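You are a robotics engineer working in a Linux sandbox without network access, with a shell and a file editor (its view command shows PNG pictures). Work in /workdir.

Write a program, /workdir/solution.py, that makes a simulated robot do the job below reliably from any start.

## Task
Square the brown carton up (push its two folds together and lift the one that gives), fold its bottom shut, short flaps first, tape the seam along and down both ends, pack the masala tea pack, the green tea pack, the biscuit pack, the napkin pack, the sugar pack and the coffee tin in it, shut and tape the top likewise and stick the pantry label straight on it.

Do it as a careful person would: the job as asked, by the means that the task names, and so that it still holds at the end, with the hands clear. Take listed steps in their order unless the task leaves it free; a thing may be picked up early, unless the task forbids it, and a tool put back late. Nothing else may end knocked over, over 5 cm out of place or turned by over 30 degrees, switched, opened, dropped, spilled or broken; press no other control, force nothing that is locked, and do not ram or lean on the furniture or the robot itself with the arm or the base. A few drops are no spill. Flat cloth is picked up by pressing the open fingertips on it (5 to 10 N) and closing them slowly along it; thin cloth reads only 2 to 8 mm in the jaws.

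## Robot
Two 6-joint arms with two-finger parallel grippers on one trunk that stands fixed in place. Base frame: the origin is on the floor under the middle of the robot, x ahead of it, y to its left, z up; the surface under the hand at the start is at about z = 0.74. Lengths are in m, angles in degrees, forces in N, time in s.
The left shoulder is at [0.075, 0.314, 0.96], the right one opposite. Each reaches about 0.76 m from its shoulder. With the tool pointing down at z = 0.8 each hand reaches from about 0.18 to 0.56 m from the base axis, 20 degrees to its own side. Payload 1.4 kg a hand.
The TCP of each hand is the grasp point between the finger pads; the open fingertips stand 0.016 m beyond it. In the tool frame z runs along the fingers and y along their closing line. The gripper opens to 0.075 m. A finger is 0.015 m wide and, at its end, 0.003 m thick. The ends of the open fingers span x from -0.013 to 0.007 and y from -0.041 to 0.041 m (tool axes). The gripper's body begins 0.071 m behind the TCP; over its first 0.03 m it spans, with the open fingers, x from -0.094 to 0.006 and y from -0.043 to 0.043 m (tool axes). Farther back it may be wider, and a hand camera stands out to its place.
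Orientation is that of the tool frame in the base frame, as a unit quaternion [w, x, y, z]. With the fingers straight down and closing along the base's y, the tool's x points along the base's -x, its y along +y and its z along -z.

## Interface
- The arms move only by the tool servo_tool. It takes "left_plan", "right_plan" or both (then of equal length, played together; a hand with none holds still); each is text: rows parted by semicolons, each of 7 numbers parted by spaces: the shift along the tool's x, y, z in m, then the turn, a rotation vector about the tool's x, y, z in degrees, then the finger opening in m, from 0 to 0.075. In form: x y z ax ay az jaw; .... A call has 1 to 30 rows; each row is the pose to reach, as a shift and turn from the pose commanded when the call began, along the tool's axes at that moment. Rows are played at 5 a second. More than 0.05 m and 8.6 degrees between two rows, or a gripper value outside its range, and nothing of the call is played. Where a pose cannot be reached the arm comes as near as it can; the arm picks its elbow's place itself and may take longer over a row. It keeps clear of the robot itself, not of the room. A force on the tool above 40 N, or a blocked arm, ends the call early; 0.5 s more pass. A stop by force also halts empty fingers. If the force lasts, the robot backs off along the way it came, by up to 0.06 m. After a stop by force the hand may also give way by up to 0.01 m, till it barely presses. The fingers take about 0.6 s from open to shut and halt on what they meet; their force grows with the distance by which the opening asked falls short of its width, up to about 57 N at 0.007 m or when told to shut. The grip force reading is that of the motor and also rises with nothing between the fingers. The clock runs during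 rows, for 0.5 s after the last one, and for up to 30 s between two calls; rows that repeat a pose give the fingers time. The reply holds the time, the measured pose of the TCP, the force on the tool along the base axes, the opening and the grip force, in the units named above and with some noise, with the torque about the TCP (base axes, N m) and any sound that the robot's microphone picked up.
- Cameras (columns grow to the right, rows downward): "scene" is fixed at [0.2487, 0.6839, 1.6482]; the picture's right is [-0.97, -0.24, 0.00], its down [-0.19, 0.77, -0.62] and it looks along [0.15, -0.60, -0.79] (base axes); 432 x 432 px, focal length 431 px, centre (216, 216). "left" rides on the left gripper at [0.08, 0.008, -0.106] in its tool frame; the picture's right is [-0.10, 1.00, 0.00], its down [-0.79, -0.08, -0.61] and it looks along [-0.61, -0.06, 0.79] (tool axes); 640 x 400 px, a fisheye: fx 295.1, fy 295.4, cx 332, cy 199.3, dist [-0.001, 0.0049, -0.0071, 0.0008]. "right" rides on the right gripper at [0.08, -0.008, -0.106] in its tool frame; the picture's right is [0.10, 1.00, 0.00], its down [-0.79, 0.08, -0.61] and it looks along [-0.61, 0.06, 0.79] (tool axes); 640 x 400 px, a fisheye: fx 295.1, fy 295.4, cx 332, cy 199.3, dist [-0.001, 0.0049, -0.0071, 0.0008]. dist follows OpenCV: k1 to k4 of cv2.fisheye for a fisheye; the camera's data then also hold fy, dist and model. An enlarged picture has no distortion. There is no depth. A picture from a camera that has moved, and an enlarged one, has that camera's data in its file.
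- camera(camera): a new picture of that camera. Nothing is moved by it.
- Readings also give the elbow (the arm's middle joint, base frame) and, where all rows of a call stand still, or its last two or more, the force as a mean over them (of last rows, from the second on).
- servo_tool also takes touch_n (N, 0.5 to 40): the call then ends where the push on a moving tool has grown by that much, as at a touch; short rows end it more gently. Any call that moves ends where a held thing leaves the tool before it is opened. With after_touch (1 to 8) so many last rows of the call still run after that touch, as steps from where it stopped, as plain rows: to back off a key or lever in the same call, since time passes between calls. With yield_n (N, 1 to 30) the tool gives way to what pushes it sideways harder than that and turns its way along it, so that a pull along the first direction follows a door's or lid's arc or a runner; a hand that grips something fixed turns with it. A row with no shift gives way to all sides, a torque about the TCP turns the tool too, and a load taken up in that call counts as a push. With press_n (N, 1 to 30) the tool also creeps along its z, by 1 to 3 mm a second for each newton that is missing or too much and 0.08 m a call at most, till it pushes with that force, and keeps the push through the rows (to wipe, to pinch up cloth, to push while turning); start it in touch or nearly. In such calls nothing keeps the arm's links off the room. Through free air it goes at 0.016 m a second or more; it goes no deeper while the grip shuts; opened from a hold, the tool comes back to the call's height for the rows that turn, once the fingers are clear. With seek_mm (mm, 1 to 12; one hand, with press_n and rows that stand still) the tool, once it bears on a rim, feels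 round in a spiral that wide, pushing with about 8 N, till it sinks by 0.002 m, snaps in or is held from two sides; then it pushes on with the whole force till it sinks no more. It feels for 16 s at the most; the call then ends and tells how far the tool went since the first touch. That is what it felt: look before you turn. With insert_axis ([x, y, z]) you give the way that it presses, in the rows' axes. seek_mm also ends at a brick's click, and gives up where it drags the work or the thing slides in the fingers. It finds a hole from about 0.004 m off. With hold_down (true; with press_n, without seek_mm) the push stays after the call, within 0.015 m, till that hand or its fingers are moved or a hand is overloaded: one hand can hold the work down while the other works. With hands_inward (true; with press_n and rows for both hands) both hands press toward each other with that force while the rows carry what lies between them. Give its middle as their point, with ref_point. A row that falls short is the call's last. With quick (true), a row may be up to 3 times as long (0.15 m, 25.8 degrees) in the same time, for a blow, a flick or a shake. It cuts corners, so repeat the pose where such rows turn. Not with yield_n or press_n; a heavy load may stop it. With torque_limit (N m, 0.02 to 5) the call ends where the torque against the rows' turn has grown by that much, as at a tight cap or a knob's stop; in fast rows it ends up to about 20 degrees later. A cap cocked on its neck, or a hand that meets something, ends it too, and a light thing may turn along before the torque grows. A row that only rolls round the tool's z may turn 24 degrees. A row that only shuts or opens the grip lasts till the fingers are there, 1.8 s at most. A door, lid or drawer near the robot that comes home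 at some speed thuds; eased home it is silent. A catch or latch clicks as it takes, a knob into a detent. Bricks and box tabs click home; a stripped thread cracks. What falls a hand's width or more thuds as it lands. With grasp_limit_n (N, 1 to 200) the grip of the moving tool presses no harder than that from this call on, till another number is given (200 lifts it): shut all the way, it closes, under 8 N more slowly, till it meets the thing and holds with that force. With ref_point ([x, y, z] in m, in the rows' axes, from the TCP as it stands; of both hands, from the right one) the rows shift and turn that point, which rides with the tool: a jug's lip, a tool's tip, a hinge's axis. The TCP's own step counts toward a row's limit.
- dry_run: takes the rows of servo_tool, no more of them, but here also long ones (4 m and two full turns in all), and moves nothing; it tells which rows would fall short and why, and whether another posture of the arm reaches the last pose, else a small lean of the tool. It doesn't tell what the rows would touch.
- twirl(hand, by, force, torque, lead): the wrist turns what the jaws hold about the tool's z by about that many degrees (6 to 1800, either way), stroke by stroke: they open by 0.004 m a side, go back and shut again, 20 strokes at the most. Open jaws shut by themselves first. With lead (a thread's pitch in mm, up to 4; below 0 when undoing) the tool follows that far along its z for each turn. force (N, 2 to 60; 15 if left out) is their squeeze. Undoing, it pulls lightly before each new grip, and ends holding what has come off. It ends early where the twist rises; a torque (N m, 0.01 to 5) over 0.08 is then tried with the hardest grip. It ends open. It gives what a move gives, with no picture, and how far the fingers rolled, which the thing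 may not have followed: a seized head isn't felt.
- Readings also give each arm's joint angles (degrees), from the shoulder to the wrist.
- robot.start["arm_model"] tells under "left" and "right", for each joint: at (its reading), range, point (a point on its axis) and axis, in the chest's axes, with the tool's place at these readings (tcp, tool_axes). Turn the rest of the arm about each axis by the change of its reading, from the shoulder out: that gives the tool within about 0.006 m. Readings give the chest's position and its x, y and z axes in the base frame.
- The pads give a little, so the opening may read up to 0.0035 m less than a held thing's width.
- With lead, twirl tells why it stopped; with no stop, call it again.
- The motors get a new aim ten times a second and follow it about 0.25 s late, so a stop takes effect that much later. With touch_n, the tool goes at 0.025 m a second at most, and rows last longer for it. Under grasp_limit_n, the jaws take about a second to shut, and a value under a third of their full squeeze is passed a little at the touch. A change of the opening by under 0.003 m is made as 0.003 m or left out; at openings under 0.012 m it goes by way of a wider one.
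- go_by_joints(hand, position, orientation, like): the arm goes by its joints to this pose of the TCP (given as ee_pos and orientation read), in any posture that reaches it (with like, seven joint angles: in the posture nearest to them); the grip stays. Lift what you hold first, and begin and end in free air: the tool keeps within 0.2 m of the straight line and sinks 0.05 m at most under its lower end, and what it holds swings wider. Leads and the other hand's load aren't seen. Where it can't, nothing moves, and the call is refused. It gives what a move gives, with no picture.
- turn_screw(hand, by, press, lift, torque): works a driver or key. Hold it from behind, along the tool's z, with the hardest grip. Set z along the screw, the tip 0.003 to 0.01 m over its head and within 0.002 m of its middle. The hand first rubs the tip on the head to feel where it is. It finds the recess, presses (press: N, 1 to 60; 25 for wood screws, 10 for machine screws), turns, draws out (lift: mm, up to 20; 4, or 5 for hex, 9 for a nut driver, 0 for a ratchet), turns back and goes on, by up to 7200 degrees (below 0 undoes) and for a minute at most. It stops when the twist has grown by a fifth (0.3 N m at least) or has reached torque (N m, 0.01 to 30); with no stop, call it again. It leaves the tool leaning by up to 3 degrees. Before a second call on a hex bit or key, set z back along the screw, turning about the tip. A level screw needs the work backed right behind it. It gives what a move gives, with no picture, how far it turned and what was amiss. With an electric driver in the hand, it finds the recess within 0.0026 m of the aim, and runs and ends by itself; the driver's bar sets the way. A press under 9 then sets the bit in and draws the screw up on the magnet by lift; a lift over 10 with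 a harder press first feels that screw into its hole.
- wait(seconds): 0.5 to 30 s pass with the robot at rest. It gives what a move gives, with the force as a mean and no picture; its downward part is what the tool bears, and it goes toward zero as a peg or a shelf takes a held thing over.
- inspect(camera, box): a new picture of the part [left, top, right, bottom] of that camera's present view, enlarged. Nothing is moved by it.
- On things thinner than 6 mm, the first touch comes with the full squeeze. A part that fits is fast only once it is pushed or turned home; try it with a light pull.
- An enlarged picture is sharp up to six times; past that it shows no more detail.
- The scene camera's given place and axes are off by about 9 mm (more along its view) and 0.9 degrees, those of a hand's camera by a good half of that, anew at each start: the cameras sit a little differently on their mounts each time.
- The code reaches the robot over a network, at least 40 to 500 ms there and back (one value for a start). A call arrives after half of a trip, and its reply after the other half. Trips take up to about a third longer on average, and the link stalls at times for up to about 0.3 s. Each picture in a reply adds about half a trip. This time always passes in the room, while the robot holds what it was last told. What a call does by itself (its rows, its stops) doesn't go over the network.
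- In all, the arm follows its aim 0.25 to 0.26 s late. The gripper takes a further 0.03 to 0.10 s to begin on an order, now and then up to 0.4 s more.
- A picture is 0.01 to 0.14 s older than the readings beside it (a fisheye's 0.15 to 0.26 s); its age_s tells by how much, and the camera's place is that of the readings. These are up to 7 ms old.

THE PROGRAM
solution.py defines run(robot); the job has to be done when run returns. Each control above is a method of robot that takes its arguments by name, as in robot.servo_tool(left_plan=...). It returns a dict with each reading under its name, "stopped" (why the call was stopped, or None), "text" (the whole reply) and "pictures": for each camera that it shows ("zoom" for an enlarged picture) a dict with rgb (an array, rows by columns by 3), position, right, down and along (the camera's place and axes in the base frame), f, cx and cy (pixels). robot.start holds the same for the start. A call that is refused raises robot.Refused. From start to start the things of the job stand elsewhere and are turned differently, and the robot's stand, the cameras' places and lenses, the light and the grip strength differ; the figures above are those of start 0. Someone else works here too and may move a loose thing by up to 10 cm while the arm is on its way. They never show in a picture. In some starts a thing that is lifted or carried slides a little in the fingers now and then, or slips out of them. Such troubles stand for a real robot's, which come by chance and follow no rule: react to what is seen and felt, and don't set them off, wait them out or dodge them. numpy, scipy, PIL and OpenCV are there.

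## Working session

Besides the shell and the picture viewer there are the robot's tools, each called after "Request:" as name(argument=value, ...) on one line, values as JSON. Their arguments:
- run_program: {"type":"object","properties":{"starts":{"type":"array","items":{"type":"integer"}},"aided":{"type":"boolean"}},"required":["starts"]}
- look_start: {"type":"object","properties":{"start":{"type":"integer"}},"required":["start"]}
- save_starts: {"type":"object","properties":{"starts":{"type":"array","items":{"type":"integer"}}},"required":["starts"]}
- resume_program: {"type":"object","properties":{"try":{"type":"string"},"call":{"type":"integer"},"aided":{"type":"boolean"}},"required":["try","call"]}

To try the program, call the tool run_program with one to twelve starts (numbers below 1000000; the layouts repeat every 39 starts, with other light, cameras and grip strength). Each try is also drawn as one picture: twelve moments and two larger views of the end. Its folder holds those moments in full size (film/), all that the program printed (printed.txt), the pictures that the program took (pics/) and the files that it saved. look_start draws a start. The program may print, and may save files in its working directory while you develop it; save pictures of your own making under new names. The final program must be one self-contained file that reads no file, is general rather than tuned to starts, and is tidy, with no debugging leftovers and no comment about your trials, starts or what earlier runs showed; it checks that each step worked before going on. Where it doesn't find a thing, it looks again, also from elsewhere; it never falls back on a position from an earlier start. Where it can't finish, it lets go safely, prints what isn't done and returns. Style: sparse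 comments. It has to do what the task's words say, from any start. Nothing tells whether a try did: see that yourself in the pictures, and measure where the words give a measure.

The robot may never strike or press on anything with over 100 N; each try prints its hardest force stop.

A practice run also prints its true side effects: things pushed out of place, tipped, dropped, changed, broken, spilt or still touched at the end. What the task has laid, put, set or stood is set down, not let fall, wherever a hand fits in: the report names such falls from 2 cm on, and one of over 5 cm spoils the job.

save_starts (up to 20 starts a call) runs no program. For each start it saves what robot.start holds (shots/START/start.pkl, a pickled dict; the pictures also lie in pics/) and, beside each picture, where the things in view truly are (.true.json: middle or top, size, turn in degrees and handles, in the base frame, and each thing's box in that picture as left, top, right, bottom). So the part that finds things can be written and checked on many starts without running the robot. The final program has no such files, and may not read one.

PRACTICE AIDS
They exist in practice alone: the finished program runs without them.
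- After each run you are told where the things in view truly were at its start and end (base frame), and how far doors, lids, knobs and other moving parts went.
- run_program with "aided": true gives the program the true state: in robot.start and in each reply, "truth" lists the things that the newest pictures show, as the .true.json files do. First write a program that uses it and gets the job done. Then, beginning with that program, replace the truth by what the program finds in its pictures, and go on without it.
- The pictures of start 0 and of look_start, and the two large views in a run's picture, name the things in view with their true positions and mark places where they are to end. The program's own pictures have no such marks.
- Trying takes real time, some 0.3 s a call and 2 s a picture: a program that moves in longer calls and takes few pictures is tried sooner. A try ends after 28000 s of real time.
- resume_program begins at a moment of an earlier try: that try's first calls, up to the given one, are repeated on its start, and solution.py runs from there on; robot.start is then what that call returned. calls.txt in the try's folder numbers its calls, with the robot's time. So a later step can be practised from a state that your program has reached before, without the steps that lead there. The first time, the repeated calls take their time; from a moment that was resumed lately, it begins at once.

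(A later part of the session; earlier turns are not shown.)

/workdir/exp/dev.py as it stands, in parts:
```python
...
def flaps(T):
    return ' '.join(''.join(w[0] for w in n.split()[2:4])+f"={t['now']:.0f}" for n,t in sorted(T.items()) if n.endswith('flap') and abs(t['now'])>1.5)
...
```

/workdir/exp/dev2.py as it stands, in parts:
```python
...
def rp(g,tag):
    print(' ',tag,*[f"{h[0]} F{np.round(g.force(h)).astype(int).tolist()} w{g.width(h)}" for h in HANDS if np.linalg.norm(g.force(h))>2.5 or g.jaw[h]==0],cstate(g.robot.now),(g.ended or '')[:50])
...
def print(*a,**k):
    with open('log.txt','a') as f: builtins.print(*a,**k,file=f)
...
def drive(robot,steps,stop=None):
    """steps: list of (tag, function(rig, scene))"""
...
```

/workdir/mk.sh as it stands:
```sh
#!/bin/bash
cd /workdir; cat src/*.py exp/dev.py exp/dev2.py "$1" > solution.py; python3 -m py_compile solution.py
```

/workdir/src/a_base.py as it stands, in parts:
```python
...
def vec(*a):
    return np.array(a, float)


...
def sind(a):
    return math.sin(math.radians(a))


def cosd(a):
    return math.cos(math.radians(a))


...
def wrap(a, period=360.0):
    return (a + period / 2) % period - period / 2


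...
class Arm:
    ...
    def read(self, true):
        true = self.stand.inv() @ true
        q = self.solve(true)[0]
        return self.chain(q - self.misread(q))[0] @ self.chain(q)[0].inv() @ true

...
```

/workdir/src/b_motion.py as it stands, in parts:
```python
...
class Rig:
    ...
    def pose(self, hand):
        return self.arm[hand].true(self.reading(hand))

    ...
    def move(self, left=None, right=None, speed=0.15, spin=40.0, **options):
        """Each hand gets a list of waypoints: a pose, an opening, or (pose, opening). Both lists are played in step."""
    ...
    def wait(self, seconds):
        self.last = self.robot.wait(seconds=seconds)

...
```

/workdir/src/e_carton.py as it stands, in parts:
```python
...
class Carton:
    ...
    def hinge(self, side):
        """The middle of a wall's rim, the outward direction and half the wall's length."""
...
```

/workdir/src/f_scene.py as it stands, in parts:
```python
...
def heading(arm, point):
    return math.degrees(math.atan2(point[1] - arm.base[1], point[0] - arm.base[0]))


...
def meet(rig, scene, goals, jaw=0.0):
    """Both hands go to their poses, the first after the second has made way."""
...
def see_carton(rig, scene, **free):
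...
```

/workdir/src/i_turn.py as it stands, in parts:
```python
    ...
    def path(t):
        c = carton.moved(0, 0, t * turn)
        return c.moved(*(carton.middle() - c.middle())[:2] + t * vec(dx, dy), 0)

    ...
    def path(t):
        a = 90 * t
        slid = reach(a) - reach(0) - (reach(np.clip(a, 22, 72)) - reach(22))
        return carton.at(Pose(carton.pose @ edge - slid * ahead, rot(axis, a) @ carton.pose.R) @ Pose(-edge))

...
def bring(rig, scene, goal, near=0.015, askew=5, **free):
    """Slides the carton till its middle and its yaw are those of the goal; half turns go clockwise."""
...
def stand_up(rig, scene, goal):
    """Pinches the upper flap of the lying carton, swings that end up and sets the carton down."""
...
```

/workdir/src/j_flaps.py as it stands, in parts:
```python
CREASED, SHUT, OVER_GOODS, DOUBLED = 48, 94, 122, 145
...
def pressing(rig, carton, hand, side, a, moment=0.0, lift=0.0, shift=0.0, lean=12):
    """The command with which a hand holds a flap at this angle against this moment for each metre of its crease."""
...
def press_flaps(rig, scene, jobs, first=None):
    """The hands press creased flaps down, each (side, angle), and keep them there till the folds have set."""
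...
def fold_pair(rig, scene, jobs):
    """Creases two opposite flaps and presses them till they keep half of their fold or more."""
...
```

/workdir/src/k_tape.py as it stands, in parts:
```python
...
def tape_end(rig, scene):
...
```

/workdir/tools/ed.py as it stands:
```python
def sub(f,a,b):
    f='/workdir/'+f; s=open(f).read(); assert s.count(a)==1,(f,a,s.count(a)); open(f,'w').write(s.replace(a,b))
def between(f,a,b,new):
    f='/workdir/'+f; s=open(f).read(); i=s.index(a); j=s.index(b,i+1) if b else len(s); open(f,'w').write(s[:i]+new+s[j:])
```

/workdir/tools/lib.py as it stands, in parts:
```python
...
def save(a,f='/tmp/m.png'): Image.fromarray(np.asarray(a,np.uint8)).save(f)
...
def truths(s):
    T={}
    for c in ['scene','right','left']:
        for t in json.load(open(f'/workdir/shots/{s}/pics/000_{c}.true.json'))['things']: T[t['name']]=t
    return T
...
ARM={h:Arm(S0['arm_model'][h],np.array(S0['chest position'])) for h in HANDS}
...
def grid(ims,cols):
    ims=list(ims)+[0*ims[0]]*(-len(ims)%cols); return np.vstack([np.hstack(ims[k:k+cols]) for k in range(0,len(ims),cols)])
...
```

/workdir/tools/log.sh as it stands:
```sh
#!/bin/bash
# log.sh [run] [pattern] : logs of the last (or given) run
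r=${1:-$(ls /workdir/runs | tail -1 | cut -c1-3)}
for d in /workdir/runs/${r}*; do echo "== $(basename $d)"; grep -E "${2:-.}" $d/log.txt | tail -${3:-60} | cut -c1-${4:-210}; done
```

Request:
resume_program(try="089_start22", call=687, aided=true)

```text
start 22: the program ran to its end; ended at 1866 s after 95 calls; force stops 0; side effects: none; picture: runs/090_start22/film.png
truly, at the start (base frame, m): masala tea pack middle [0.262, 0.278, 0.76], turned 20.0 degrees; brown carton inside top [0.37, 0.083, 0.828], turned -118.0 degrees; green tea pack middle [0.305, 0.399, 0.76], turned -102.0 degrees; biscuit pack middle [0.47, 0.269, 0.755], turned 77.0 degrees; napkin pack middle [0.578, 0.314, 0.753], turned 2.0 degrees; sugar pack middle [0.415, 0.375, 0.757], turned -99.0 degrees; coffee tin middle [0.554, 0.389, 0.76], turned 28.0 degrees; pantry label middle [0.66, -0.217, 0.815], turned -95.0 degrees; brown carton back bottom flap middle [0.248, -0.045, 0.752], turned to 0.0 degrees (shut 90.0, open 0.0); brown carton back wall middle [0.331, -0.088, 0.752], turned to 178.0 degrees (shut 90.0, open 0.0); brown carton front bottom flap middle [0.327, 0.106, 0.742], turned to 0.0 degrees (shut 90.0, open 0.0); brown carton left bottom flap middle [0.349, 0.139, 0.749], turned to 0.0 degrees (shut 90.0, open 0.0); brown carton back top flap middle [0.414, -0.132, 0.752], turned to 0.0 degrees (shut 90.0, open 0.0); brown carton left wall middle [0.429, 0.097, 0.749], turned to 2.0 degrees (shut 90.0, open 0.0); brown carton front top flap middle [0.493, 0.018, 0.742], turned to 0.0 degrees (shut 90.0, open 0.0); brown carton left top flap middle [0.508, 0.056, 0.749], turned to 0.0 degrees (shut 90.0, open 0.0)
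truly, at the end (base frame, m): brown carton middle [0.276, -0.034, 0.792], turned 91.0 degrees; biscuit pack middle [0.39, -0.025, 0.761], turned -84.0 degrees; sugar pack middle [0.393, -0.027, 0.792], turned 91.0 degrees; pantry label middle [0.66, -0.217, 0.815], turned -95.0 degrees; brown carton front top flap middle [0.31, -0.033, 0.869], turned to 53.4 degrees (shut 90.0, open 0.0); brown carton back top flap middle [0.418, -0.033, 0.872], turned to 47.6 degrees (shut 90.0, open 0.0); brown carton left top flap middle [0.364, -0.117, 0.841], turned to 87.4 degrees (shut 90.0, open 0.0); brown carton right top flap middle [0.361, 0.05, 0.84], turned to 89.3 degrees (shut 90.0, open 0.0); brown carton left wall middle [0.364, -0.16, 0.792], turned to 90.3 degrees (shut 90.0, open 0.0); brown carton back wall middle [0.449, -0.033, 0.792], turned to 89.7 degrees (shut 90.0, open 0.0); brown carton right wall middle [0.361, 0.094, 0.792], turned to 90.3 degrees (shut 90.0, open 0.0); brown carton back bottom flap middle [0.406, -0.033, 0.742], turned to 90.0 degrees (shut 90.0, open 0.0); brown carton right bottom flap middle [0.361, 0.05, 0.745], turned to 89.7 degrees (shut 90.0, open 0.0); red tape gun middle [0.456, -0.424, 0.769], turned 38.0 degrees; label feeder middle [0.686, -0.219, 0.777], turned -95.0 degrees
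truly, parts that move: brown carton back bottom flap turns from 90 (shut) to 0 (open) degrees: 0 at the start, 0 to 90 on the way, 90 at the end; brown carton back wall turns from 90 (shut) to 0 (open) degrees: 178 at the start, 88.9 to 178 on the way, 89.7 at the end; brown carton front bottom flap turns from 90 (shut) to 0 (open) degrees: 0 at the start, 0 to 90.1 on the way, 90 at the end; brown carton left bottom flap turns from 90 (shut) to 0 (open) degrees: 0 at the start, 0 to 89.8 on the way, 89.7 at the end; brown carton back top flap turns from 90 (shut) to 0 (open) degrees: 0 at the start, -1.1 to 82 on the way, 47.6 at the end; brown carton left wall turns from 90 (shut) to 0 (open) degrees: 2 at the start, 2 to 91.1 on the way, 90.3 at the end; brown carton front top flap turns from 90 (shut) to 0 (open) degrees: 0 at the start, -1.4 to 90.3 on the way, 53.4 at the end; brown carton left top flap turns from 90 (shut) to 0 (open) degrees: 0 at the start, -1.4 to 122.7 on the way, 87.4 at the end
ok longs
```

```bash
cd /workdir && tools/log.sh "" . 30 230; cat src/k_tape.py
```

```text
== 090_start22
  far 2.8 0.001 l F[4, -2, 5] w0.0 r F[1, 0, 2] w0.0 M [0.359, -0.032, 0.792] rv [-126, -3, -127] th 88 bt=44 lb=90 lt=101 rt=89 
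  far 2.2 -0.004 l F[4, -4, 6] w0.0 r F[-1, 0, 2] w0.0 M [0.354, -0.029, 0.792] rv [-125, -6, -125] th 88 bt=45 lb=90 lt=101 rt=89 
  held {'left': ('far', 94)} lag [25] l F[2, 0, 9] w0.0 r F[0, 1, 2] w0.0 M [0.351, -0.028, 0.792] rv [-124, -7, -125] th 88 bt=43 lb=90 lt=102 rt=89 
  rest l F[-2, 0, -2] w0.0 r F[-1, 0, 2] w0.0 M [0.339, -0.028, 0.792] rv [-121, -13, -121] th 88 bt=22 fb=90 lb=90 lt=102 rt=89 
  unpinned l F[0, 0, -1] w0.0 r F[3, 2, -1] w0.0 M [0.339, -0.028, 0.792] rv [-121, -13, -121] th 88 bt=22 lb=90 lt=80 rt=89 
t1602 c705 see_carton q0.89 at [0.329, -0.029, 0.792] yaw 12.0 err [-10, -1, 1] -0.1 skew 0.0/1.7 [-3, 26, 87, 85] bt=22 fb=90 lb=90 lt=80 rt=89 
t1630 c715 see_carton q0.86 at [0.353, -0.033, 0.792] yaw -1.8 err [-10, -1, 1] -0.6 skew 0.0/1.7 [-3, 26, 87, 85] bt=22 lb=90 lt=80 rt=89 
[far call 716 t=1632 real 58]
fold near -9 [0.266, -0.0303, 0.843] x[-0.71, -0.61, 0.35] z[0.0, -0.5, -0.87] 44
stop -12 [0.4487, -0.0447, 0.8345] x[-0.97, -0.22, -0.13] z[0.0, 0.5, -0.87]
  near 2.2 0.032 l F[-9, -2, 13] w0.0 r F[4, 0, 2] w0.0 M [0.38, -0.03, 0.792] rv [126, -3, 126] th 90 bt=16 ft=14 lb=90 lt=80 rt=89 
  near 3.2 0.029 l F[-10, 0, 14] w0.0 r F[12, 2, 1] w0.0 M [0.38, -0.029, 0.792] rv [125, -3, 126] th 90 bt=15 ft=16 lb=90 lt=80 rt=89 
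  near 4.2 0.017 l F[-10, 1, 14] w0.0 r F[7, 0, 2] w0.0 M [0.38, -0.028, 0.792] rv [125, -3, 126] th 91 bt=10 ft=24 lb=90 lt=81 rt=89 
  near 5.2 0.013 l F[-11, 0, 18] w0.0 r F[7, -2, 1] w0.0 M [0.38, -0.028, 0.792] rv [126, -3, 125] th 91 bt=10 ft=27 lb=90 lt=82 rt=89 
t1666 c733 see_carton q0.92 at [0.359, -0.031, 0.792] yaw 0.9 err [-8, 0, 1] -0.3 skew 0.0/-1.0 [10, 15, 87, 85] bt=12 ft=11 lt=83 rb=90 rt=89 
fold near -8 [0.2726, -0.0321, 0.843] x[-0.97, -0.22, 0.13] z[0.0, -0.5, -0.87] 42
stop -17 [0.4553, -0.0379, 0.8345] x[-0.97, -0.22, -0.13] z[0.0, 0.5, -0.87]
  near 2.2 -0.003 l F[-8, 3, 5] w0.0 r F[0, 0, 0] w0.0 M [0.368, -0.03, 0.792] rv [-127, -1, -127] th 91 bt=17 ft=50 lt=86 rb=90 rt=89 
t1692 c745 see_carton q0.93 at [0.358, -0.031, 0.792] yaw 1.1 err [-9, -1, 1] -0.0 skew 0.0/-1.1 [22, 20, 87, 85] bt=17 ft=23 lt=85 rb=90 rt=89 
  held {'left': ('near', 94), 'right': ('far', 94)} lag [3, 23] l F[-4, 5, 14] w0.0007 r F[3, -2, 8] w0.0 M [0.369, -0.031, 0.792] rv [-127, 0, -127] th 90 bt=45 ft=90 lt=90 rb=90 rt=90 
  rest l F[0, 0, -1] w0.0004 r F[-2, 1, -1] w0.0 M [0.359, -0.035, 0.792] rv [125, -5, 125] th 90 bt=24 ft=53 lt=87 rb=90 rt=89 
t1741 c754 see_carton q0.93 at [0.347, -0.039, 0.792] yaw -4.4 err [-12, -4, 1] 0.2 skew 0.0/-0.5 [53, 26, 87, 85] bt=24 ft=53 lt=87 rb=90 rt=89 
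  held {'left': ('near', 97), 'right': ('far', 97)} lag [5, 25] l F[-5, 8, 18] w0.0007 r F[2, -1, 9] w0.0 M [0.356, -0.035, 0.792] rv [125, -6, 125] th 90 bt=46 ft=90 lt=90 rb=90 rt=90 
  rest l F[0, 0, -2] w0.0004 r F[-4, 0, -3] w0.0 M [0.344, -0.039, 0.792] rv [122, -11, 122] th 90 bt=25 ft=53 lt=87 rb=90 rt=89 
t1788 c763 see_carton q0.90 at [0.333, -0.039, 0.792] yaw -11.1 err [-10, 0, 1] -0.8 skew 0.0/-0.4 [57, 28, 87, 85] bt=25 ft=53 lt=87 rt=89 
  held {'left': ('near', 100), 'right': ('far', 100)} lag [9, 16] l F[-4, 8, 18] w0.0 r F[2, 0, 7] w0.0 M [0.344, -0.039, 0.791] rv [122, -11, 122] th 90 bt=82 ft=90 lt=90 rt=90 
  rest l F[0, 0, -1] w0.0 r F[-1, 0, -1] w0.0 M [0.344, -0.039, 0.791] rv [122, -11, 122] th 90 bt=48 ft=53 lt=87 rt=89 
t1838 c772 see_carton q0.92 at [0.333, -0.036, 0.792] yaw -11.1 err [-10, 3, 1] -0.7 skew 0.0/-0.3 [59, 50, 87, 85] bt=48 ft=53 lt=87 rt=89 
t1864 c781 see_carton q0.90 at [0.349, -0.033, 0.792] yaw 1.2 err [-13, 1, 1] 0.5 skew 0.0/-0.3 [59, 50, 87, 85] bb=90 bt=48 ft=53 lt=87 rb=90 rt=89 
[longs call 782 t=1865 real 207]


ROLLER, GUN_WEIGHT = vec(0.1045, -0.058, 0), (vec(-0.01, -0.015, 0), 4.2)
GUN_BALLS = np.array([(0, 0, 0, 0.056), (0.06, -0.04, 0, 0.034), (0.1045, -0.058, 0.015, 0.015), (0.1045, -0.058, -0.015, 0.015),
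                      (-0.12, -0.027, 0, 0.018), (-0.175, -0.027, 0, 0.018)])
GUN_TAPE = [GUN[0], drum(0.012, -0.024, 0.024, ROLLER), np.array([(*p, z) for p in ((0.047, 0.025), (0.094, -0.064)) for z in (-0.024, 0.024)])]
GUN_JAW = 0.06


def gun_grip(lean, way, along):
    """The hand's pose in the gun's frame, across the handle."""
    return Pose([along, -0.027, -0.008], frame(vec(sind(lean), 0, -cosd(lean)), y=way * Y))


TURNING, TAPING = gun_grip(20, 1, -0.115), gun_grip(25, -1, -0.083)


def see_gun(rig, scene):
    """Looks at the gun from where the right hand is. True if it is about where it was thought to be."""
    old = scene.gun
    pose, quality = find_gun(Sight(rig, [rig.look('right')]), near=old)
    if quality < 0.6 or np.linalg.norm(pose.p - old.p) > 0.025:
        scene.gun = scene.sure('tape gun', find_gun(look_round(rig, scene, (2, 4, 5, 6), ['right']), scene.boxes('gun')))
        return False
    scene.gun = pose
    return True


def grasp_gun(rig, scene, grip):
    """Shuts the right hand on the gun's handle. False if the gun was not there."""
    rig.travel('right', (scene.gun @ grip).shifted(0.085 * Z), scene.boxes(), jaw=OPEN)
    if not see_gun(rig, scene):
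        return False
    at = scene.gun @ grip
    rig.move(right=(at.shifted(0.045 * Z), GUN_JAW), speed=0.1)
    rig.move(right=at.shifted(rig.settle('right', at.shifted(0.045 * Z), within=0.003)), speed=0.06)
    if not rig.ended and rig.pose('right').p[2] < at.p[2] + 0.009:
        rig.settle('right', at)
        rig.move(right=[0.0] * 4, grasp_limit_n=200)
        if 0.017 < rig.width('right') < 0.03:
            return True
    rig.move(right=[GUN_JAW, GUN_JAW, at.shifted(0.085 * Z)], speed=0.1)
    return False


def release_gun(rig, scene, pose):
    rig.load['right'], rig.weight['right'], scene.gun = None, None, pose
    rig.move(right=[GUN_JAW] * 3 + [(rig.cmd['right'].shifted(0.085 * Z), OPEN)], speed=0.08)


def slide_gun(rig, scene, goal):
    """Turns the gun where it lies."""
    for _ in range(5):
        if np.linalg.norm(scene.gun.p - goal.p) < 0.025 and angle(scene.gun.R, goal.R) < 8:
            return
        if grasp_gun(rig, scene, TURNING):
            path = [scene.gun.toward(goal, t) @ TURNING for t in (0, 0.5, 1)]
            rig.move(right=[rig.arm['right'].braced(p, [(p.p, -1.5 * Z)]) for p in path] + path[-1:], speed=0.06, spin=25)
            release_gun(rig, scene, goal)
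            see_gun(rig, scene)
    raise Failed('the tape gun could not be turned')


def plan_gun_rest(rig, scene):
    """The nearest pose in which the gun can be taken for taping."""
    options, boxes = [], scene.boxes('gun')
    for turn, dx, dy in itertools.product(range(0, 61, 5), (0, -0.03, 0.03), (0, 0.03)):
        pose = Pose(scene.gun.p + (dx, dy, 0), rot(Z, turn) @ scene.gun.R)
        reach = rig.arm['right'].margin(pose @ TURNING, pose @ TAPING, (pose @ TAPING).shifted(0.1 * Z))
        room = min(gap(np.c_[pose @ GUN_BALLS[:, :3], GUN_BALLS[:, 3]], boxes), rig.clearance('right', pose @ TAPING, boxes, OPEN))
        options.append((min(reach, 15) + 1000 * min(room, 0.025) - turn / 10 - 100 * (abs(dx) + dy), pose))
    return max(options, key=lambda o: o[0])[1]


def hold_gun(rig, grip):
    rig.load['right'] = np.c_[grip.inv() @ GUN_BALLS[:, :3], GUN_BALLS[:, 3]]
    rig.weight['right'] = grip.inv() @ GUN_WEIGHT[0], GUN_WEIGHT[1]


def take_gun(rig, scene):
    for _ in range(5):
        if rig.arm['right'].margin(scene.gun @ TAPING, (scene.gun @ TAPING).shifted(0.1 * Z)) < 6:
            slide_gun(rig, scene, plan_gun_rest(rig, scene))
        if grasp_gun(rig, scene, TAPING):
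            scene.holster, scene.gun = scene.gun, None
            hold_gun(rig, TAPING)
            rig.move(right=(scene.holster @ TAPING).shifted(0.06 * Z), speed=0.06)
            if rig.width('right') > 0.017:
                return
            release_gun(rig, scene, scene.holster)
    raise Failed('the tape gun could not be taken')


def put_gun(rig, scene, grip):
    at = scene.holster @ grip
    rig.travel('right', at.shifted(0.06 * Z), scene.boxes(), speed=0.08, spin=20)
    rig.move(right=at.shifted(0.015 * Z), speed=0.05)
    trim = rig.settle('right', at.shifted(0.015 * Z), within=0.004)
    rig.weight['right'] = None
    rig.move(right=[at.shifted(trim * (1, 1, 0) + up * Z) for up in (0.025, 0.012, 0.002)], speed=0.04); gs(rig,scene,'down',grip)
    release_gun(rig, scene, scene.holster)


def gun_over(carton, along, up, lean):
    """The gun's pose with its roller this far along the seam and above the rim, leaning ahead by this angle."""
    ahead = carton.pose.R[:, 1]
    x, y = -cosd(lean) * Z - sind(lean) * ahead, sind(lean) * Z - cosd(lean) * ahead
    R = np.column_stack([x, y, cross(x, y)])
    return Pose(carton.pose @ vec(0, along, up) - R @ ROLLER, R)


def find_grip(sight, held, grip):
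    """The hand's pose in the gun's frame, from the outline of the roll, the tape and the roller."""
    def moved(x):
        return grip @ Pose(x[:3], from_rotvec(np.radians(x[3:])))

    def shape(x):
        gun = held @ moved(x).inv()
        return [gun @ part for part in GUN_TAPE]

    patches = [Patch(v, sight.grey[v.hand], held @ grip.inv() @ vec(0.03, -0.02, 0), 0.14, 256) for v in sight.views]
    spread = vec(0.012, 0.003, 0.006, 2, 8, 2)
    fit = Fit(patches, lambda p: p.like('red', 'orange') - p.like('grey') * (1 - p.dark), shape,
              [vec(0, 0, 0, 0, a, 0) for a in (-10, 0, 10)], spread / 2, lambda x: 0.002 * np.sum((x / spread) ** 2))
    return moved(fit.x), fit.quality


def see_grip(rig, scene, grip):
    held = rig.pose('right')
    rig.travel('left', vantage(rig, 'left', held @ grip.inv() @ np.vstack(GUN_TAPE), scene.boxes()), scene.boxes(), jaw=OPEN)
    sight = Sight(rig, [rig.look(h) for h in HANDS])
    pickle.dump(freeze((sight.views,rig.grey,held,grip,rig.robot.now)),open(f'grip_{rig.robot.n:04d}.pkl','wb'))
    seen, quality = find_grip(sight, held, grip)
    print('grip',seen,round(quality,2),'true',grip_truth(rig))
    return seen if quality > 0.6 else None


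def hold_flaps(rig, scene):
    """The left hand presses both long flaps shut, a finger on each, and so holds the carton on the table."""
    carton = scene.carton
    R = carton.pose.R @ rot(X, -45) @ frame(-Z, x=Y)

    def at(up, force):
        point = carton.pose @ vec(0, 0.075, up)
        return rig.arm['left'].braced(Pose(point - R @ vec(0.007, 0, 0.016), R), [(point, force * Z)])

    rig.travel('left', at(0.085, 0), scene.boxes(), jaw=OPEN)
    rig.settle('left', at(0.085, 0), within=0.003)
    firm = 12 if min(carton.flaps.values()) < 80 else 4
    rig.move(left=[at(0.045, firm / 6), at(0.02, firm * 2 / 3), at(0.003, 12), (at(0.003, 13), 0.045)], speed=0.05)
    return rig.pose('left').p[2] < at(0.016, 0).p[2]


def lay_strip(rig, scene, grip):
    """Rolls tape up the right wall and along the seam, and dips the gun beyond the far end, where its blade cuts."""
    carton, trim = scene.carton, np.zeros(3)
    wall, top, ahead = -LONG / 2 - 0.0137, 0.016, carton.pose.R[:, 1]

    def at(along, up, lean, force=0 * Z):
        gun = gun_over(carton, along, up, lean).shifted(carton.pose.R @ trim)
        return rig.arm['right'].braced(gun @ grip, [(gun @ ROLLER, force)])

    def roller():
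        return carton.pose.inv() @ (rig.pose('right') @ grip.inv() @ ROLLER)

    def go(*way, free):
        rig.move(right=[at(*w) for w in way], speed=0.04)
        trim[:] += 0.7 * (vec(0, *way[-1][:2]) - roller()) * free
        gs(rig,scene,f'{np.round(1000*roller()).astype(int).tolist()}',grip,'gun.txt')

    rig.travel('right', at(wall - 0.05, -0.055, -32), scene.boxes(), speed=0.08, spin=20)
    go((wall - 0.03, -0.055, -32), free=(1, 1, 1))
    go((wall - 0.014, -0.055, -32), free=(1, 1, 1))
    go((wall, -0.055, -32, -ahead), free=(1, 0, 1))
    go((wall, -0.055, -32, -7 * ahead), free=(1, 0, 1))
    against_wall = roller()[1]
    go((wall, -0.035, -31, -7 * ahead), free=(1, 0, 0))
    for up in np.arange(-0.015, 0.06, 0.008):
        go((wall, up, -28, -6 * ahead), free=(1, 0, 0))
        if roller()[1] > against_wall + 0.008 and roller()[2] > 0:
            break
    trim[2] = roller()[2] - top + 0.003
    go((roller()[1], top, -22, 4 * Z), (-0.10, top, -15, 8 * Z), free=(1, 0, 0))
    go((-0.07, top, -12, 8 * Z), free=(1, 1, 0))
    go((-0.035, top, -10, 8 * Z), free=(1, 1, 0))
    rig.move(left=[rig.pose('left'), rig.pose('left').shifted(0.05 * Z + 0.03 * ahead)], speed=0.06)
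    carton.flaps.update(near=90, far=90)
    rest(rig, scene, 'left')
    for along in (0.0, 0.035, 0.07, 0.1):
        go((along, top, -8, 8 * Z), free=(1, 1, 0))
    rig.heard = ''
    go((0.115, top, -8, 4 * Z), (0.13, top, -8, Z), (0.143, 0, -10), (0.15, -0.012, -10), free=0)
    for up in (-0.02, -0.035):
        if 'snap' not in rig.heard:
            go((0.165, up, -10), free=0)
    rig.move(right=[at(0.17, 0.05, -8), at(0.12, 0.07, -8)], speed=0.06); gs(rig,scene,'cut',grip)


def taped(sight, points, normal):
    """The share of these points of a face that show tape."""
    patches = [(Patch(v, sight.grey[v.hand], points=points[None]), unit(v.pose.p - points.mean(0)) @ normal) for v in sight.views]
    shares = [(p.like('orange') > p.like('card'))[p.free].mean() for p, facing in patches if facing > 0.25 and p.free.mean() > 0.7]
    return max(shares, default=0.0)


def tape_end(rig, scene):
    take_gun(rig, scene)
    grip = gun_grip(22, -1, -0.075)
    rig.travel('right', gun_over(scene.carton, -0.23, 0.03, -25) @ grip, scene.boxes(), speed=0.08, spin=20); gs(rig,scene,'shown',grip)
    grip = see_grip(rig, scene, grip)
    hold_gun(rig, grip)
    print('held',hold_flaps(rig, scene)); rp(rig,'hold')
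    lay_strip(rig, scene, grip)
    put_gun(rig, scene, grip)
    carton = see_carton(rig, scene, flaps=('near', 'far'))
    seam = carton.pose @ np.array([(x, y, 2 * CARD) for x in (-0.012, 0.012) for y in np.linspace(-0.115, 0.1, 15)])
    tail = carton.pose @ np.array([(x, -LONG / 2 - CARD / 2, z) for x in (-0.012, 0, 0.012) for z in np.linspace(-0.005, -0.033, 5)])
    above = taped(scene.sight, seam, Z)
    out = carton.hinge('right')[1]
    rig.travel('right', vantage(rig, 'right', tail, scene.boxes(), out), scene.boxes())
    print('taped', above, taped(Sight(rig, [rig.look('right')]), tail, out))


def half_turn(rig, scene):
    bring(rig, scene, scene.bench @ flat((0, 0, 180), 0))
    scene.carton = scene.carton.renamed()
```

```bash
cd /workdir && python - <<'E'
import sys; sys.path.insert(0,'/workdir/tools')
from ed import *
between('src/j_flaps.py',"def press_flaps","def fold_pair",'''def press_flaps(rig, scene, jobs, first=None):
    """The hands press creased flaps down, each (side, angle), and keep them there till the folds have set."""
    carton, moment = scene.carton, dict.fromkeys(jobs, 1.7)

    def both(*steps, speed=0.06):
        rig.move(**{h: [pressing(rig, carton, h, side, min(a, end - back), *more) for a, back, *more in steps]
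                    for h, (side, end) in jobs.items()}, speed=speed)

    def behind(hand, a):
        side = jobs[hand][0]
        return (rig.pose(hand).p - pressing(rig, carton, hand, side, a).p) @ (sind(a) * Z + cosd(a) * carton.hinge(side)[1])

    if first is None:
        first = max(min(carton.flaps[side] for side, _ in jobs.values()) - 24, 0)
        meet(rig, scene, {h: pressing(rig, carton, h, side, first, 0, 0.01) for h, (side, _) in jobs.items()})
        both((max(first, 25), 0, 0.3), (max(first, 42), 0, 1.2))
    for a in (54, 66, 78):
        for _ in range(4 * (a > first)):
            rig.move(**{h: pressing(rig, carton, h, side, a, moment[h]) for h, (side, _) in jobs.items()}, speed=0.06); rp(rig,f'press {a} {[(round(moment[h],1),round(1000*behind(h,a))) for h in jobs]}')
            slow = [h for h in jobs if behind(h, a) > 0.006 and moment[h] < 3.5]
            moment.update({h: moment[h] + 0.5 for h in slow})
            if not slow:
                break
    both((90, 0, 1.8), (115, 0, 1.6), (160, 0, 1.6))
    rig.wait(25)
    rp(rig,f'held {jobs} lag {[round(1000*behind(h,j[1])) for h,j in jobs.items()]}')
    both((160, 25), (160, 50), (45, 0, 0, 0.01), (30, 0, 0, 0.04), speed=0.08); rp(rig,'rest')
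    carton.flaps.update({side: 0.6 * end for side, end in jobs.values()})


''')
E
cat > exp/e45.py <<'E'
def up(g,S):
    print(stand_up(g,S,S.bench)); see_carton(g,S,skews=(0,))
def strip(g,S):
    S.carton.skew=0.0; tape_end(g,S)
def shorts(g,S):
    see_carton(g,S); bring(g,S,S.bench,near=0.03,askew=8)
    fold_pair(g, S, {'left': ('left', DOUBLED), 'right': ('right', OVER_GOODS)})
def longs(g,S):
    fold_pair(g, S, {'left': ('near', SHUT), 'right': ('far', SHUT)})
def run(robot):
    drive(robot,[('room',make_room),('square',square_up),('stands',up),('flaps',fold_bottom),('strip1',strip),('half',half_turn),('strip2',strip),('upright',turn_upright),('packed',pack),('shorts',shorts),('far',fold_far_over),('longs',longs),('strip3',strip),('half2',half_turn),('strip4',strip)])
E
./mk.sh exp/e45.py
```

```text
(no output)
```

Request:
resume_program(try="089_start22", call=687, aided=true)

```text
start 22: the program ran to its end; ended at 2080 s after 217 calls; force stops 0; side effects: none; picture: runs/091_start22/film.png
truly, at the start (base frame, m): masala tea pack middle [0.262, 0.278, 0.76], turned 20.0 degrees; brown carton inside top [0.37, 0.083, 0.828], turned -118.0 degrees; green tea pack middle [0.305, 0.399, 0.76], turned -102.0 degrees; biscuit pack middle [0.47, 0.269, 0.755], turned 77.0 degrees; napkin pack middle [0.578, 0.314, 0.753], turned 2.0 degrees; sugar pack middle [0.415, 0.375, 0.757], turned -99.0 degrees; coffee tin middle [0.554, 0.389, 0.76], turned 28.0 degrees; pantry label middle [0.66, -0.217, 0.815], turned -95.0 degrees; brown carton back bottom flap middle [0.248, -0.045, 0.752], turned to 0.0 degrees (shut 90.0, open 0.0); brown carton back wall middle [0.331, -0.088, 0.752], turned to 178.0 degrees (shut 90.0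, open 0.0); brown carton front bottom flap middle [0.327, 0.106, 0.742], turned to 0.0 degrees (shut 90.0, open 0.0); brown carton left bottom flap middle [0.349, 0.139, 0.749], turned to 0.0 degrees (shut 90.0, open 0.0); brown carton back top flap middle [0.414, -0.132, 0.752], turned to 0.0 degrees (shut 90.0, open 0.0); brown carton left wall middle [0.429, 0.097, 0.749], turned to 2.0 degrees (shut 90.0, open 0.0); brown carton front top flap middle [0.493, 0.018, 0.742], turned to 0.0 degrees (shut 90.0, open 0.0); brown carton left top flap middle [0.508, 0.056, 0.749], turned to 0.0 degrees (shut 90.0, open 0.0)
truly, at the end (base frame, m): pantry label middle [0.66, -0.217, 0.815], turned -95.0 degrees; brown carton left top flap middle [0.367, 0.055, 0.839], turned to 89.9 degrees (shut 90.0, open 0.0); brown carton back top flap middle [0.318, -0.028, 0.843], turned to 90.1 degrees (shut 90.0, open 0.0); brown carton right wall middle [0.354, -0.156, 0.792], turned to 88.8 degrees (shut 90.0, open 0.0); brown carton right top flap middle [0.356, -0.112, 0.839], turned to 89.9 degrees (shut 90.0, open 0.0); brown carton front top flap middle [0.405, -0.03, 0.843], turned to 90.2 degrees (shut 90.0, open 0.0); brown carton left wall middle [0.369, 0.098, 0.792], turned to 88.8 degrees (shut 90.0, open 0.0); brown carton back wall middle [0.275, -0.025, 0.792], turned to 91.2 degrees (shut 90.0, open 0.0); red tape gun middle [0.467, -0.42, 0.769], turned 37.0 degrees; label feeder middle [0.686, -0.219, 0.777], turned -95.0 degrees
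truly, parts that move: brown carton back bottom flap turns from 90 (shut) to 0 (open) degrees: 0 at the start, 0 to 90 on the way, 90 at the end; brown carton back wall turns from 90 (shut) to 0 (open) degrees: 178 at the start, 91.1 to 178 on the way, 91.2 at the end; brown carton front bottom flap turns from 90 (shut) to 0 (open) degrees: 0 at the start, 0 to 90 on the way, 90 at the end; brown carton left bottom flap turns from 90 (shut) to 0 (open) degrees: 0 at the start, 0 to 89.8 on the way, 89.7 at the end; brown carton back top flap turns from 90 (shut) to 0 (open) degrees: 0 at the start, -1.1 to 90.3 on the way, 90.1 at the end; brown carton left wall turns from 90 (shut) to 0 (open) degrees: 2 at the start, 2 to 88.9 on the way, 88.8 at the end; brown carton front top flap turns from 90 (shut) to 0 (open) degrees: 0 at the start, -1.3 to 90.3 on the way, 90.2 at the end; brown carton left top flap turns from 90 (shut) to 0 (open) degrees: 0 at the start, 0 to 101.5 on the way, 89.9 at the end
ok strip4
```

```bash
cd /workdir && tools/log.sh "" . 70 200 | sed -E 's/ rv \[[^]]*\]//; s/ w0\.0+ / /g; s/ [lrfb]b=[0-9]+//g'
```

```text
== 091_start22
resume (np.float64(0.00020000000000000573), '089_start22', 'shorts')
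  pinned l F[0, -1, -1] r F[0, 0, 3] M [0.359, -0.032, 0.792] th 88 lt=100 rt=89 
fold far -23 [0.4335, 0.0014, 0.843] x[-0.47, 0.29, -0.84] z[0.43, -0.75, -0.5] 44
  far 1.0 0.057 l F[-1, 3, 5] r F[0, 0, 3] M [0.359, -0.032, 0.792] th 88 bt=2 lt=101 rt=89 
  far 2.8 0.039 l F[4, 1, 8] r F[1, -1, 2] M [0.359, -0.032, 0.792] th 88 bt=16 lt=101 rt=89 
  far 2.8 0.002 l F[4, 0, 6] r F[1, 0, 2] M [0.359, -0.032, 0.792] th 88 bt=44 lt=101 rt=89 
  far 2.2 -0.003 l F[5, -6, 5] r F[-1, 0, 2] M [0.355, -0.03, 0.792] th 88 bt=45 lt=101 rt=89 
  press 54 [(1.7, -2)] l F[0, -2, 5] r F[0, 0, 3] M [0.348, -0.026, 0.792] th 88 bt=41 lt=101 rt=89 
  press 66 [(1.7, 8)] l F[4, -3, 8] r F[-1, 2, 2] M [0.348, -0.026, 0.792] th 88 bt=44 lt=101 rt=89 
  press 66 [(2.2, 5)] l F[3, -3, 8] r F[0, 0, 2] M [0.348, -0.026, 0.792] th 88 bt=47 lt=101 rt=89 
  press 78 [(2.2, 3)] l F[2, -2, 9] r F[1, 0, 2] M [0.348, -0.026, 0.792] th 88 bt=66 lt=101 rt=89 
  held {'left': ('far', 94)} lag [7] l F[0, -1, 6] r F[1, -1, 2] M [0.348, -0.026, 0.792] th 88 bt=83 lt=101 rt=90 
  rest l F[-1, -1, -2] r F[0, 0, 2] M [0.348, -0.026, 0.792] th 88 bt=49 lt=102 rt=89 
  unpinned l F[-1, 0, -1] r F[2, 2, -2] M [0.348, -0.026, 0.792] th 88 bt=48 lt=86 rt=89 
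t1606 c709 see_carton q0.89 at [0.333, -0.028, 0.792] yaw 7.5 err [-15, -2, 0] -0.0 skew 0.0/1.7 [0, 48, 87, 85] bt=48 lt=86 rt=89 
[far call 710 t=1608 real 43]
fold near -9 [0.2472, -0.0396, 0.843] x[-1.0, -0.0, -0.0] z[0.0, -0.5, -0.87] 43
stop -13 [0.4283, -0.0241, 0.8345] x[-0.97, -0.22, -0.13] z[0.0, 0.5, -0.87]
  near 2.2 -0.006 l F[-6, 0, 4] r F[-4, -1, 0] M [0.348, -0.026, 0.792] th 89 bt=48 ft=48 lt=88 rt=89 
t1633 c723 see_carton q0.93 at [0.334, -0.023, 0.792] yaw 8.2 err [-14, 3, 1] 0.6 skew 0.0/1.2 [23, 48, 87, 85] bt=48 ft=22 lt=86 rt=89 
  press 54 [(1.7, -2), (1.7, -26)] l F[-6, 2, 6] r F[3, 1, 3] M [0.348, -0.026, 0.792] th 89 bt=75 ft=55 lt=89 rt=89 
  press 66 [(1.7, -2), (1.7, -19)] l F[-4, 0, 7] r F[4, 1, 3] M [0.348, -0.026, 0.792] th 89 bt=81 ft=68 lt=89 rt=89 
  press 78 [(1.7, -4), (1.7, -12)] l F[-2, 0, 8] r F[0, 0, 4] M [0.348, -0.026, 0.792] th 89 bt=87 ft=83 lt=90 rt=90 
  held {'left': ('near', 94), 'right': ('far', 94)} lag [2, 3] l F[-5, 4, 15] r F[-3, -3, 12] M [0.349, -0.026, 0.792] th 89 bt=90 ft=90 lt=90 rt=90 
  rest l F[0, 0, -2] r F[-2, 0, 0] M [0.348, -0.026, 0.792] th 89 bt=53 ft=53 lt=88 rt=89 
t1688 c738 see_carton q0.90 at [0.336, -0.031, 0.792] yaw 8.1 err [-13, -4, 1] 0.6 skew 0.0/1.2 [57, 54, 87, 85] bt=53 ft=53 lt=88 rt=89 
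t1718 c749 see_carton q0.94 at [0.348, -0.03, 0.792] yaw -1.4 err [-15, -1, 1] 0.0 skew 0.0/1.2 [57, 54, 87, 85] bt=53 ft=53 lt=88 rt=89 
[longs call 750 t=1719 real 105]
t1735 c760 grasp_gun True w 0.0218 gun [0.474, -0.395, 0.769] 36 err [-11, 5] 1.1 
  shown a21 tcp[-78, -28, 7] true[-7, -231, 28] C[363, -30, 843] F [2, -2, -2]  
grip [-0.0757, -0.0269, -0.008] x[0.93, 0.01, 0.37] z[0.37, 0.0, -0.93] 0.86 true [-0.0788, -0.0285, 0.0067] x[0.93, 0.02, 0.36] z[0.36, 0.01, -0.93]
held True
  hold l F[-3, 1, 10] w0.0622 r F[1, 0, -4] w0.0218 M [0.363, -0.029, 0.791] th 89 bt=90 ft=90 lt=90 rt=90 
  cut a22 tcp[-79, -24, 4] true[2, 155, 79] C[363, -29, 843] F [-1, 1, -4] snap 
  down a21 tcp[-88, -19, -6] true[250, -344, -74] C[363, -29, 843] F [-2, 0, 2]  
t1831 c803 see_carton q0.94 at [0.35, -0.033, 0.792] yaw -2.0 err [-13, -4, 1] -0.5 skew 0.0/1.2 [89, 90, 87, 85] bt=90 ft=90 lt=90 rt=90 
taped 1.0 1.0
[strip3 call 806 t=1836 real 195]
t1864 c816 see_carton q0.94 at [0.354, -0.032, 0.792] yaw -44.1 err [-10, -2, 1] -0.3 skew 0.0/1.2 [89, 90, 87, 85] bt=90 ft=90 lt=90 rt=90 
t1896 c826 see_carton q0.94 at [0.35, -0.03, 0.792] yaw -88.3 err [-13, -2, 1] 0.9 skew 0.0/1.2 [89, 90, 87, 85] bt=90 ft=90 lt=90 rt=90 
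t1923 c835 see_carton q0.95 at [0.353, -0.032, 0.792] yaw -131.0 err [-12, -1, 1] 1.3 skew 0.0/1.2 [89, 90, 87, 85] bt=90 ft=90 lt=90 rt=90 
tips left -7 [ 26.01850936   0.         -26.01850936] [0.0, 0.0, 0.0] x[-0.71, -0.3, 0.64] z[-0.2, -0.78, -0.59]
t1959 c845 see_carton q0.95 at [0.349, -0.028, 0.792] yaw 175.7 err [-13, 1, 1] -0.7 skew 0.0/1.2 [89, 90, 87, 85] bt=90 ft=90 lt=90 rt=90 
[half2 call 846 t=1961 real 267]
t1976 c856 grasp_gun True w 0.0218 gun [0.478, -0.391, 0.769] 36 err [-13, 3] 1.0 
  shown a22 tcp[-79, -27, 6] true[14, -227, 30] C[351, -29, 842] F [-1, -1, -2]  
grip [-0.0769, -0.0278, -0.0106] x[0.93, 0.03, 0.36] z[0.36, 0.01, -0.93] 0.87 true [-0.0792, -0.028, 0.006] x[0.93, 0.01, 0.36] z[0.36, 0.0, -0.93]
held True
  hold l F[-3, 2, 15] w0.0618 r F[0, 0, -3] w0.0218 M [0.362, -0.029, 0.791] th 89 bt=90 ft=90 lt=90 rt=90 
  cut a21 tcp[-80, -23, 4] true[23, 164, 83] C[351, -29, 842] F [1, 4, -2] snap 
  down a21 tcp[-88, -19, -5] true[283, -322, -73] C[351, -29, 842] F [1, -2, -1]  
t2076 c901 see_carton q0.95 at [0.349, -0.028, 0.792] yaw -4.3 err [-13, 1, 1] -0.8 skew 0.0/1.2 [90, 90, 85, 87] bt=90 ft=90 lt=90 rt=90 
taped 1.0 1.0
[strip4 call 904 t=2080 real 348]
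```

```bash
cd /workdir && ls runs/091_start22/film | tail -4; ls runs/091_start22/pics | tail -8; python -c "
from PIL import Image
im=Image.open('runs/091_start22/film.png'); print(im.size)
w,h=im.size; im.crop((0,int(h*.58),w,h)).resize((1100,int(1100*(h*.42)/w))).save('/tmp/m.png')"; cat exp/e35.py; sed -n '/^def find_label/,$p' src/d_vision.py
```

```text
08_1892s.png
09_1994s.png
10_1994s.png
11_2080s.png
939_right.json
939_right.png
977_left.json
977_left.png
978_right.json
978_right.png
980_right.json
980_right.png
(1280, 1000)
def lstate(g,tag,cam=None):
    t=truth(g.robot.camera(camera=cam) if cam else g.last).get('pantry label')
    print(tag,t and (t['centre'],t['yaw'],t['tilt'],t['size'],np.round(g.pose('right').inv()@t['centre'],3).tolist()),np.round(g.force('right')),g.width('right'),[v for k,v in g.last.items() if 'sound' in k or 'heard' in k],g.ended)
def run(robot):
    g = Rig(robot)
    L=Pose([0.734,-0.294,0.815],rot(Z,-23))
    R=L.R@rot(Y,20)@frame(X,y=Z)
    at=lambda x,z: Pose(L@vec(x,0,z)-R@vec(-0.003,0,0.016),R)
    must(g,right=[(at(-0.08,0.004),0.025),at(-0.042,0.002),at(-0.042,0.002)],speed=0.04); lstate(g,'at','scene'); zoom(g,'right',L@vec(-0.05,0,0),0.05)
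    must(g,right=[0.0,0.0,0.0]); lstate(g,'shut'); zoom(g,'right',L@vec(-0.05,0,0),0.05)
    g.move(right=[at(-0.07,0.012)],speed=0.03); lstate(g,'pull1'); zoom(g,'right',L@vec(-0.05,0,0),0.08)
    g.move(right=[at(-0.15,0.04)],speed=0.03); lstate(g,'pull2'); zoom(g,'right',L@vec(-0.1,0,0.03),0.08)
    g.move(right=[at(-0.15,0.13)],speed=0.06); lstate(g,'up'); zoom(g,'right',L@vec(-0.1,0,0.11),0.08); zoom(g,'scene',L@vec(-0.1,0,0.11),0.1)
    must(g,right=g.cmd['right'])
def find_label(sight, near=None):
    if near is None:
        dark = cv2.GaussianBlur(sight.plan(LABEL_HEIGHT, lambda p: p.dark), (0, 0), 9)
        plan = sight.plan(LABEL_HEIGHT, lambda p: p.white) * dark * (TABLETOP[..., 0] > 0.4) * (TABLETOP[..., 1] < 0)
    places = peaks(plan, 0.025, 2) if near is None else [near]
    return search(sight, lambda p: 2 * np.clip(p.light / 0.3 + 0.5, 0, 1) - 1, [LABEL], places, range(-80, 91, 10), LABEL_HEIGHT, 0.085, 128, 0.008)
```

View /tmp/m.png

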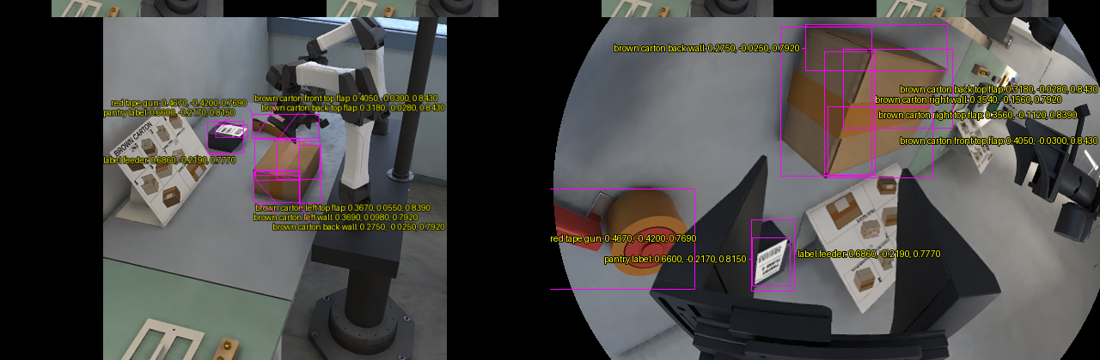

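```bash
cd /workdir && python - <<'E'
exec(open('/workdir/tools/lib.py').read())
T=truths(22); print(T['pantry label']); print(T.get('label feeder'))
for s in range(39):
    t=truths(s)['pantry label']; c=vec(*t['centre']); yaw=wrap(t['yaw']+90,180); print(s,c[:2].round(2).tolist(),round(yaw),round(heading(ARM['right'],c)),round(np.linalg.norm((c-ARM['right'].base)[:2]),2),end=' | ')
E
ls runs/071*/ runs/071*/pics runs/072*/pics | head -50
```

```text
{'name': 'pantry label', 'centre': [0.66, -0.217, 0.815], 'size': [0.076, 0.114, 0.0], 'yaw': -95.0, 'tilt': 0, 'foot_top_z': [0.814, 0.816], 'box': [90, 294, 138, 329]}
None
0 [0.68, -0.28] -6 2 0.62 | 1 [0.82, -0.24] -6 5 0.76 | 2 [0.58, -0.34] 0 -5 0.53 | 3 [0.69, -0.23] 35 7 0.63 | 4 [0.8, -0.33] -8 -3 0.74 | 5 [0.62, -0.25] 26 5 0.56 | 6 [0.68, -0.27] -11 3 0.62 | 7 [0.78, -0.25] -31 4 0.72 | 8 [0.76, -0.26] 14 3 0.7 | 9 [0.53, -0.31] 5 -1 0.47 | 10 [0.71, -0.19] -8 10 0.66 | 11 [0.7, -0.23] 3 6 0.65 | 12 [0.65, -0.27] 7 3 0.59 | 13 [0.77, -0.29] 3 1 0.71 | 14 [0.65, -0.34] 14 -4 0.59 | 15 [0.63, -0.2] 0 10 0.58 | 16 [0.71, -0.3] -3 0 0.65 | 17 [0.73, -0.34] 0 -4 0.67 | 18 [0.57, -0.22] -28 9 0.51 | 19 [0.71, -0.3] -22 0 0.65 | 20 [0.77, -0.24] -3 5 0.71 | 21 [0.7, -0.41] 17 -10 0.65 | 22 [0.66, -0.22] -5 8 0.61 | 23 [0.73, -0.24] 0 5 0.68 | 24 [0.66, -0.25] 6 5 0.61 | 25 [0.77, -0.3] -3 0 0.71 | 26 [0.73, -0.29] -23 1 0.67 | 27 [0.74, -0.31] -2 -1 0.68 | 28 [0.68, -0.26] -34 3 0.62 | 29 [0.63, -0.34] 0 -4 0.57 | 30 [0.72, -0.3] -4 0 0.67 | 31 [0.81, -0.29] -7 0 0.75 | 32 [0.69, -0.44] -23 -12 0.65 | 33 [0.63, -0.24] 0 5 0.58 | 34 [0.75, -0.34] -26 -3 0.69 | 35 [0.72, -0.32] -29 -2 0.66 | 36 [0.73, -0.24] 0 5 0.68 | 37 [0.76, -0.38] 10 -6 0.7 | 38 [0.67, -0.32] 21 -2 0.61 | runs/071_start26/:
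calls.txt
film
film.png
log.pkl
pics
printed.txt
solution.py

runs/071_start26/pics:
254_right.json
254_right.png
257_right.json
257_right.png
258_scene.json
258_scene.png
260_right.json
260_right.png
261_zoom.json
261_zoom.png
262_scene.json
262_scene.png
263_zoom.json
263_zoom.png
264_scene.json
264_scene.png

runs/072_start26/pics:
270_scene.json
270_scene.png
271_right.json
271_right.png
272_zoom.json
272_zoom.png
274_right.json
274_right.png
275_zoom.json
275_zoom.png
277_right.json
277_right.png
278_zoom.json
278_zoom.png
280_right.json
280_right.png
281_zoom.json
281_zoom.png
283_right.json
283_right.png
284_zoom.json
284_zoom.png
```

```bash
cd /workdir && python - <<'E'
exec(open('/workdir/tools/lib.py').read())
a=[np.array(Image.open(f'runs/{f}').convert('RGB').resize((480,400))) for f in ('071_start26/pics/261_zoom.png','071_start26/pics/263_zoom.png','072_start26/pics/272_zoom.png','072_start26/pics/284_zoom.png')]
save(grid(a,2))
E
ls runs/00[1-9]*/pics | grep -c zoom; grep -l -i "leaflet\|placard" exp/*.py | head
```

```text
32
```

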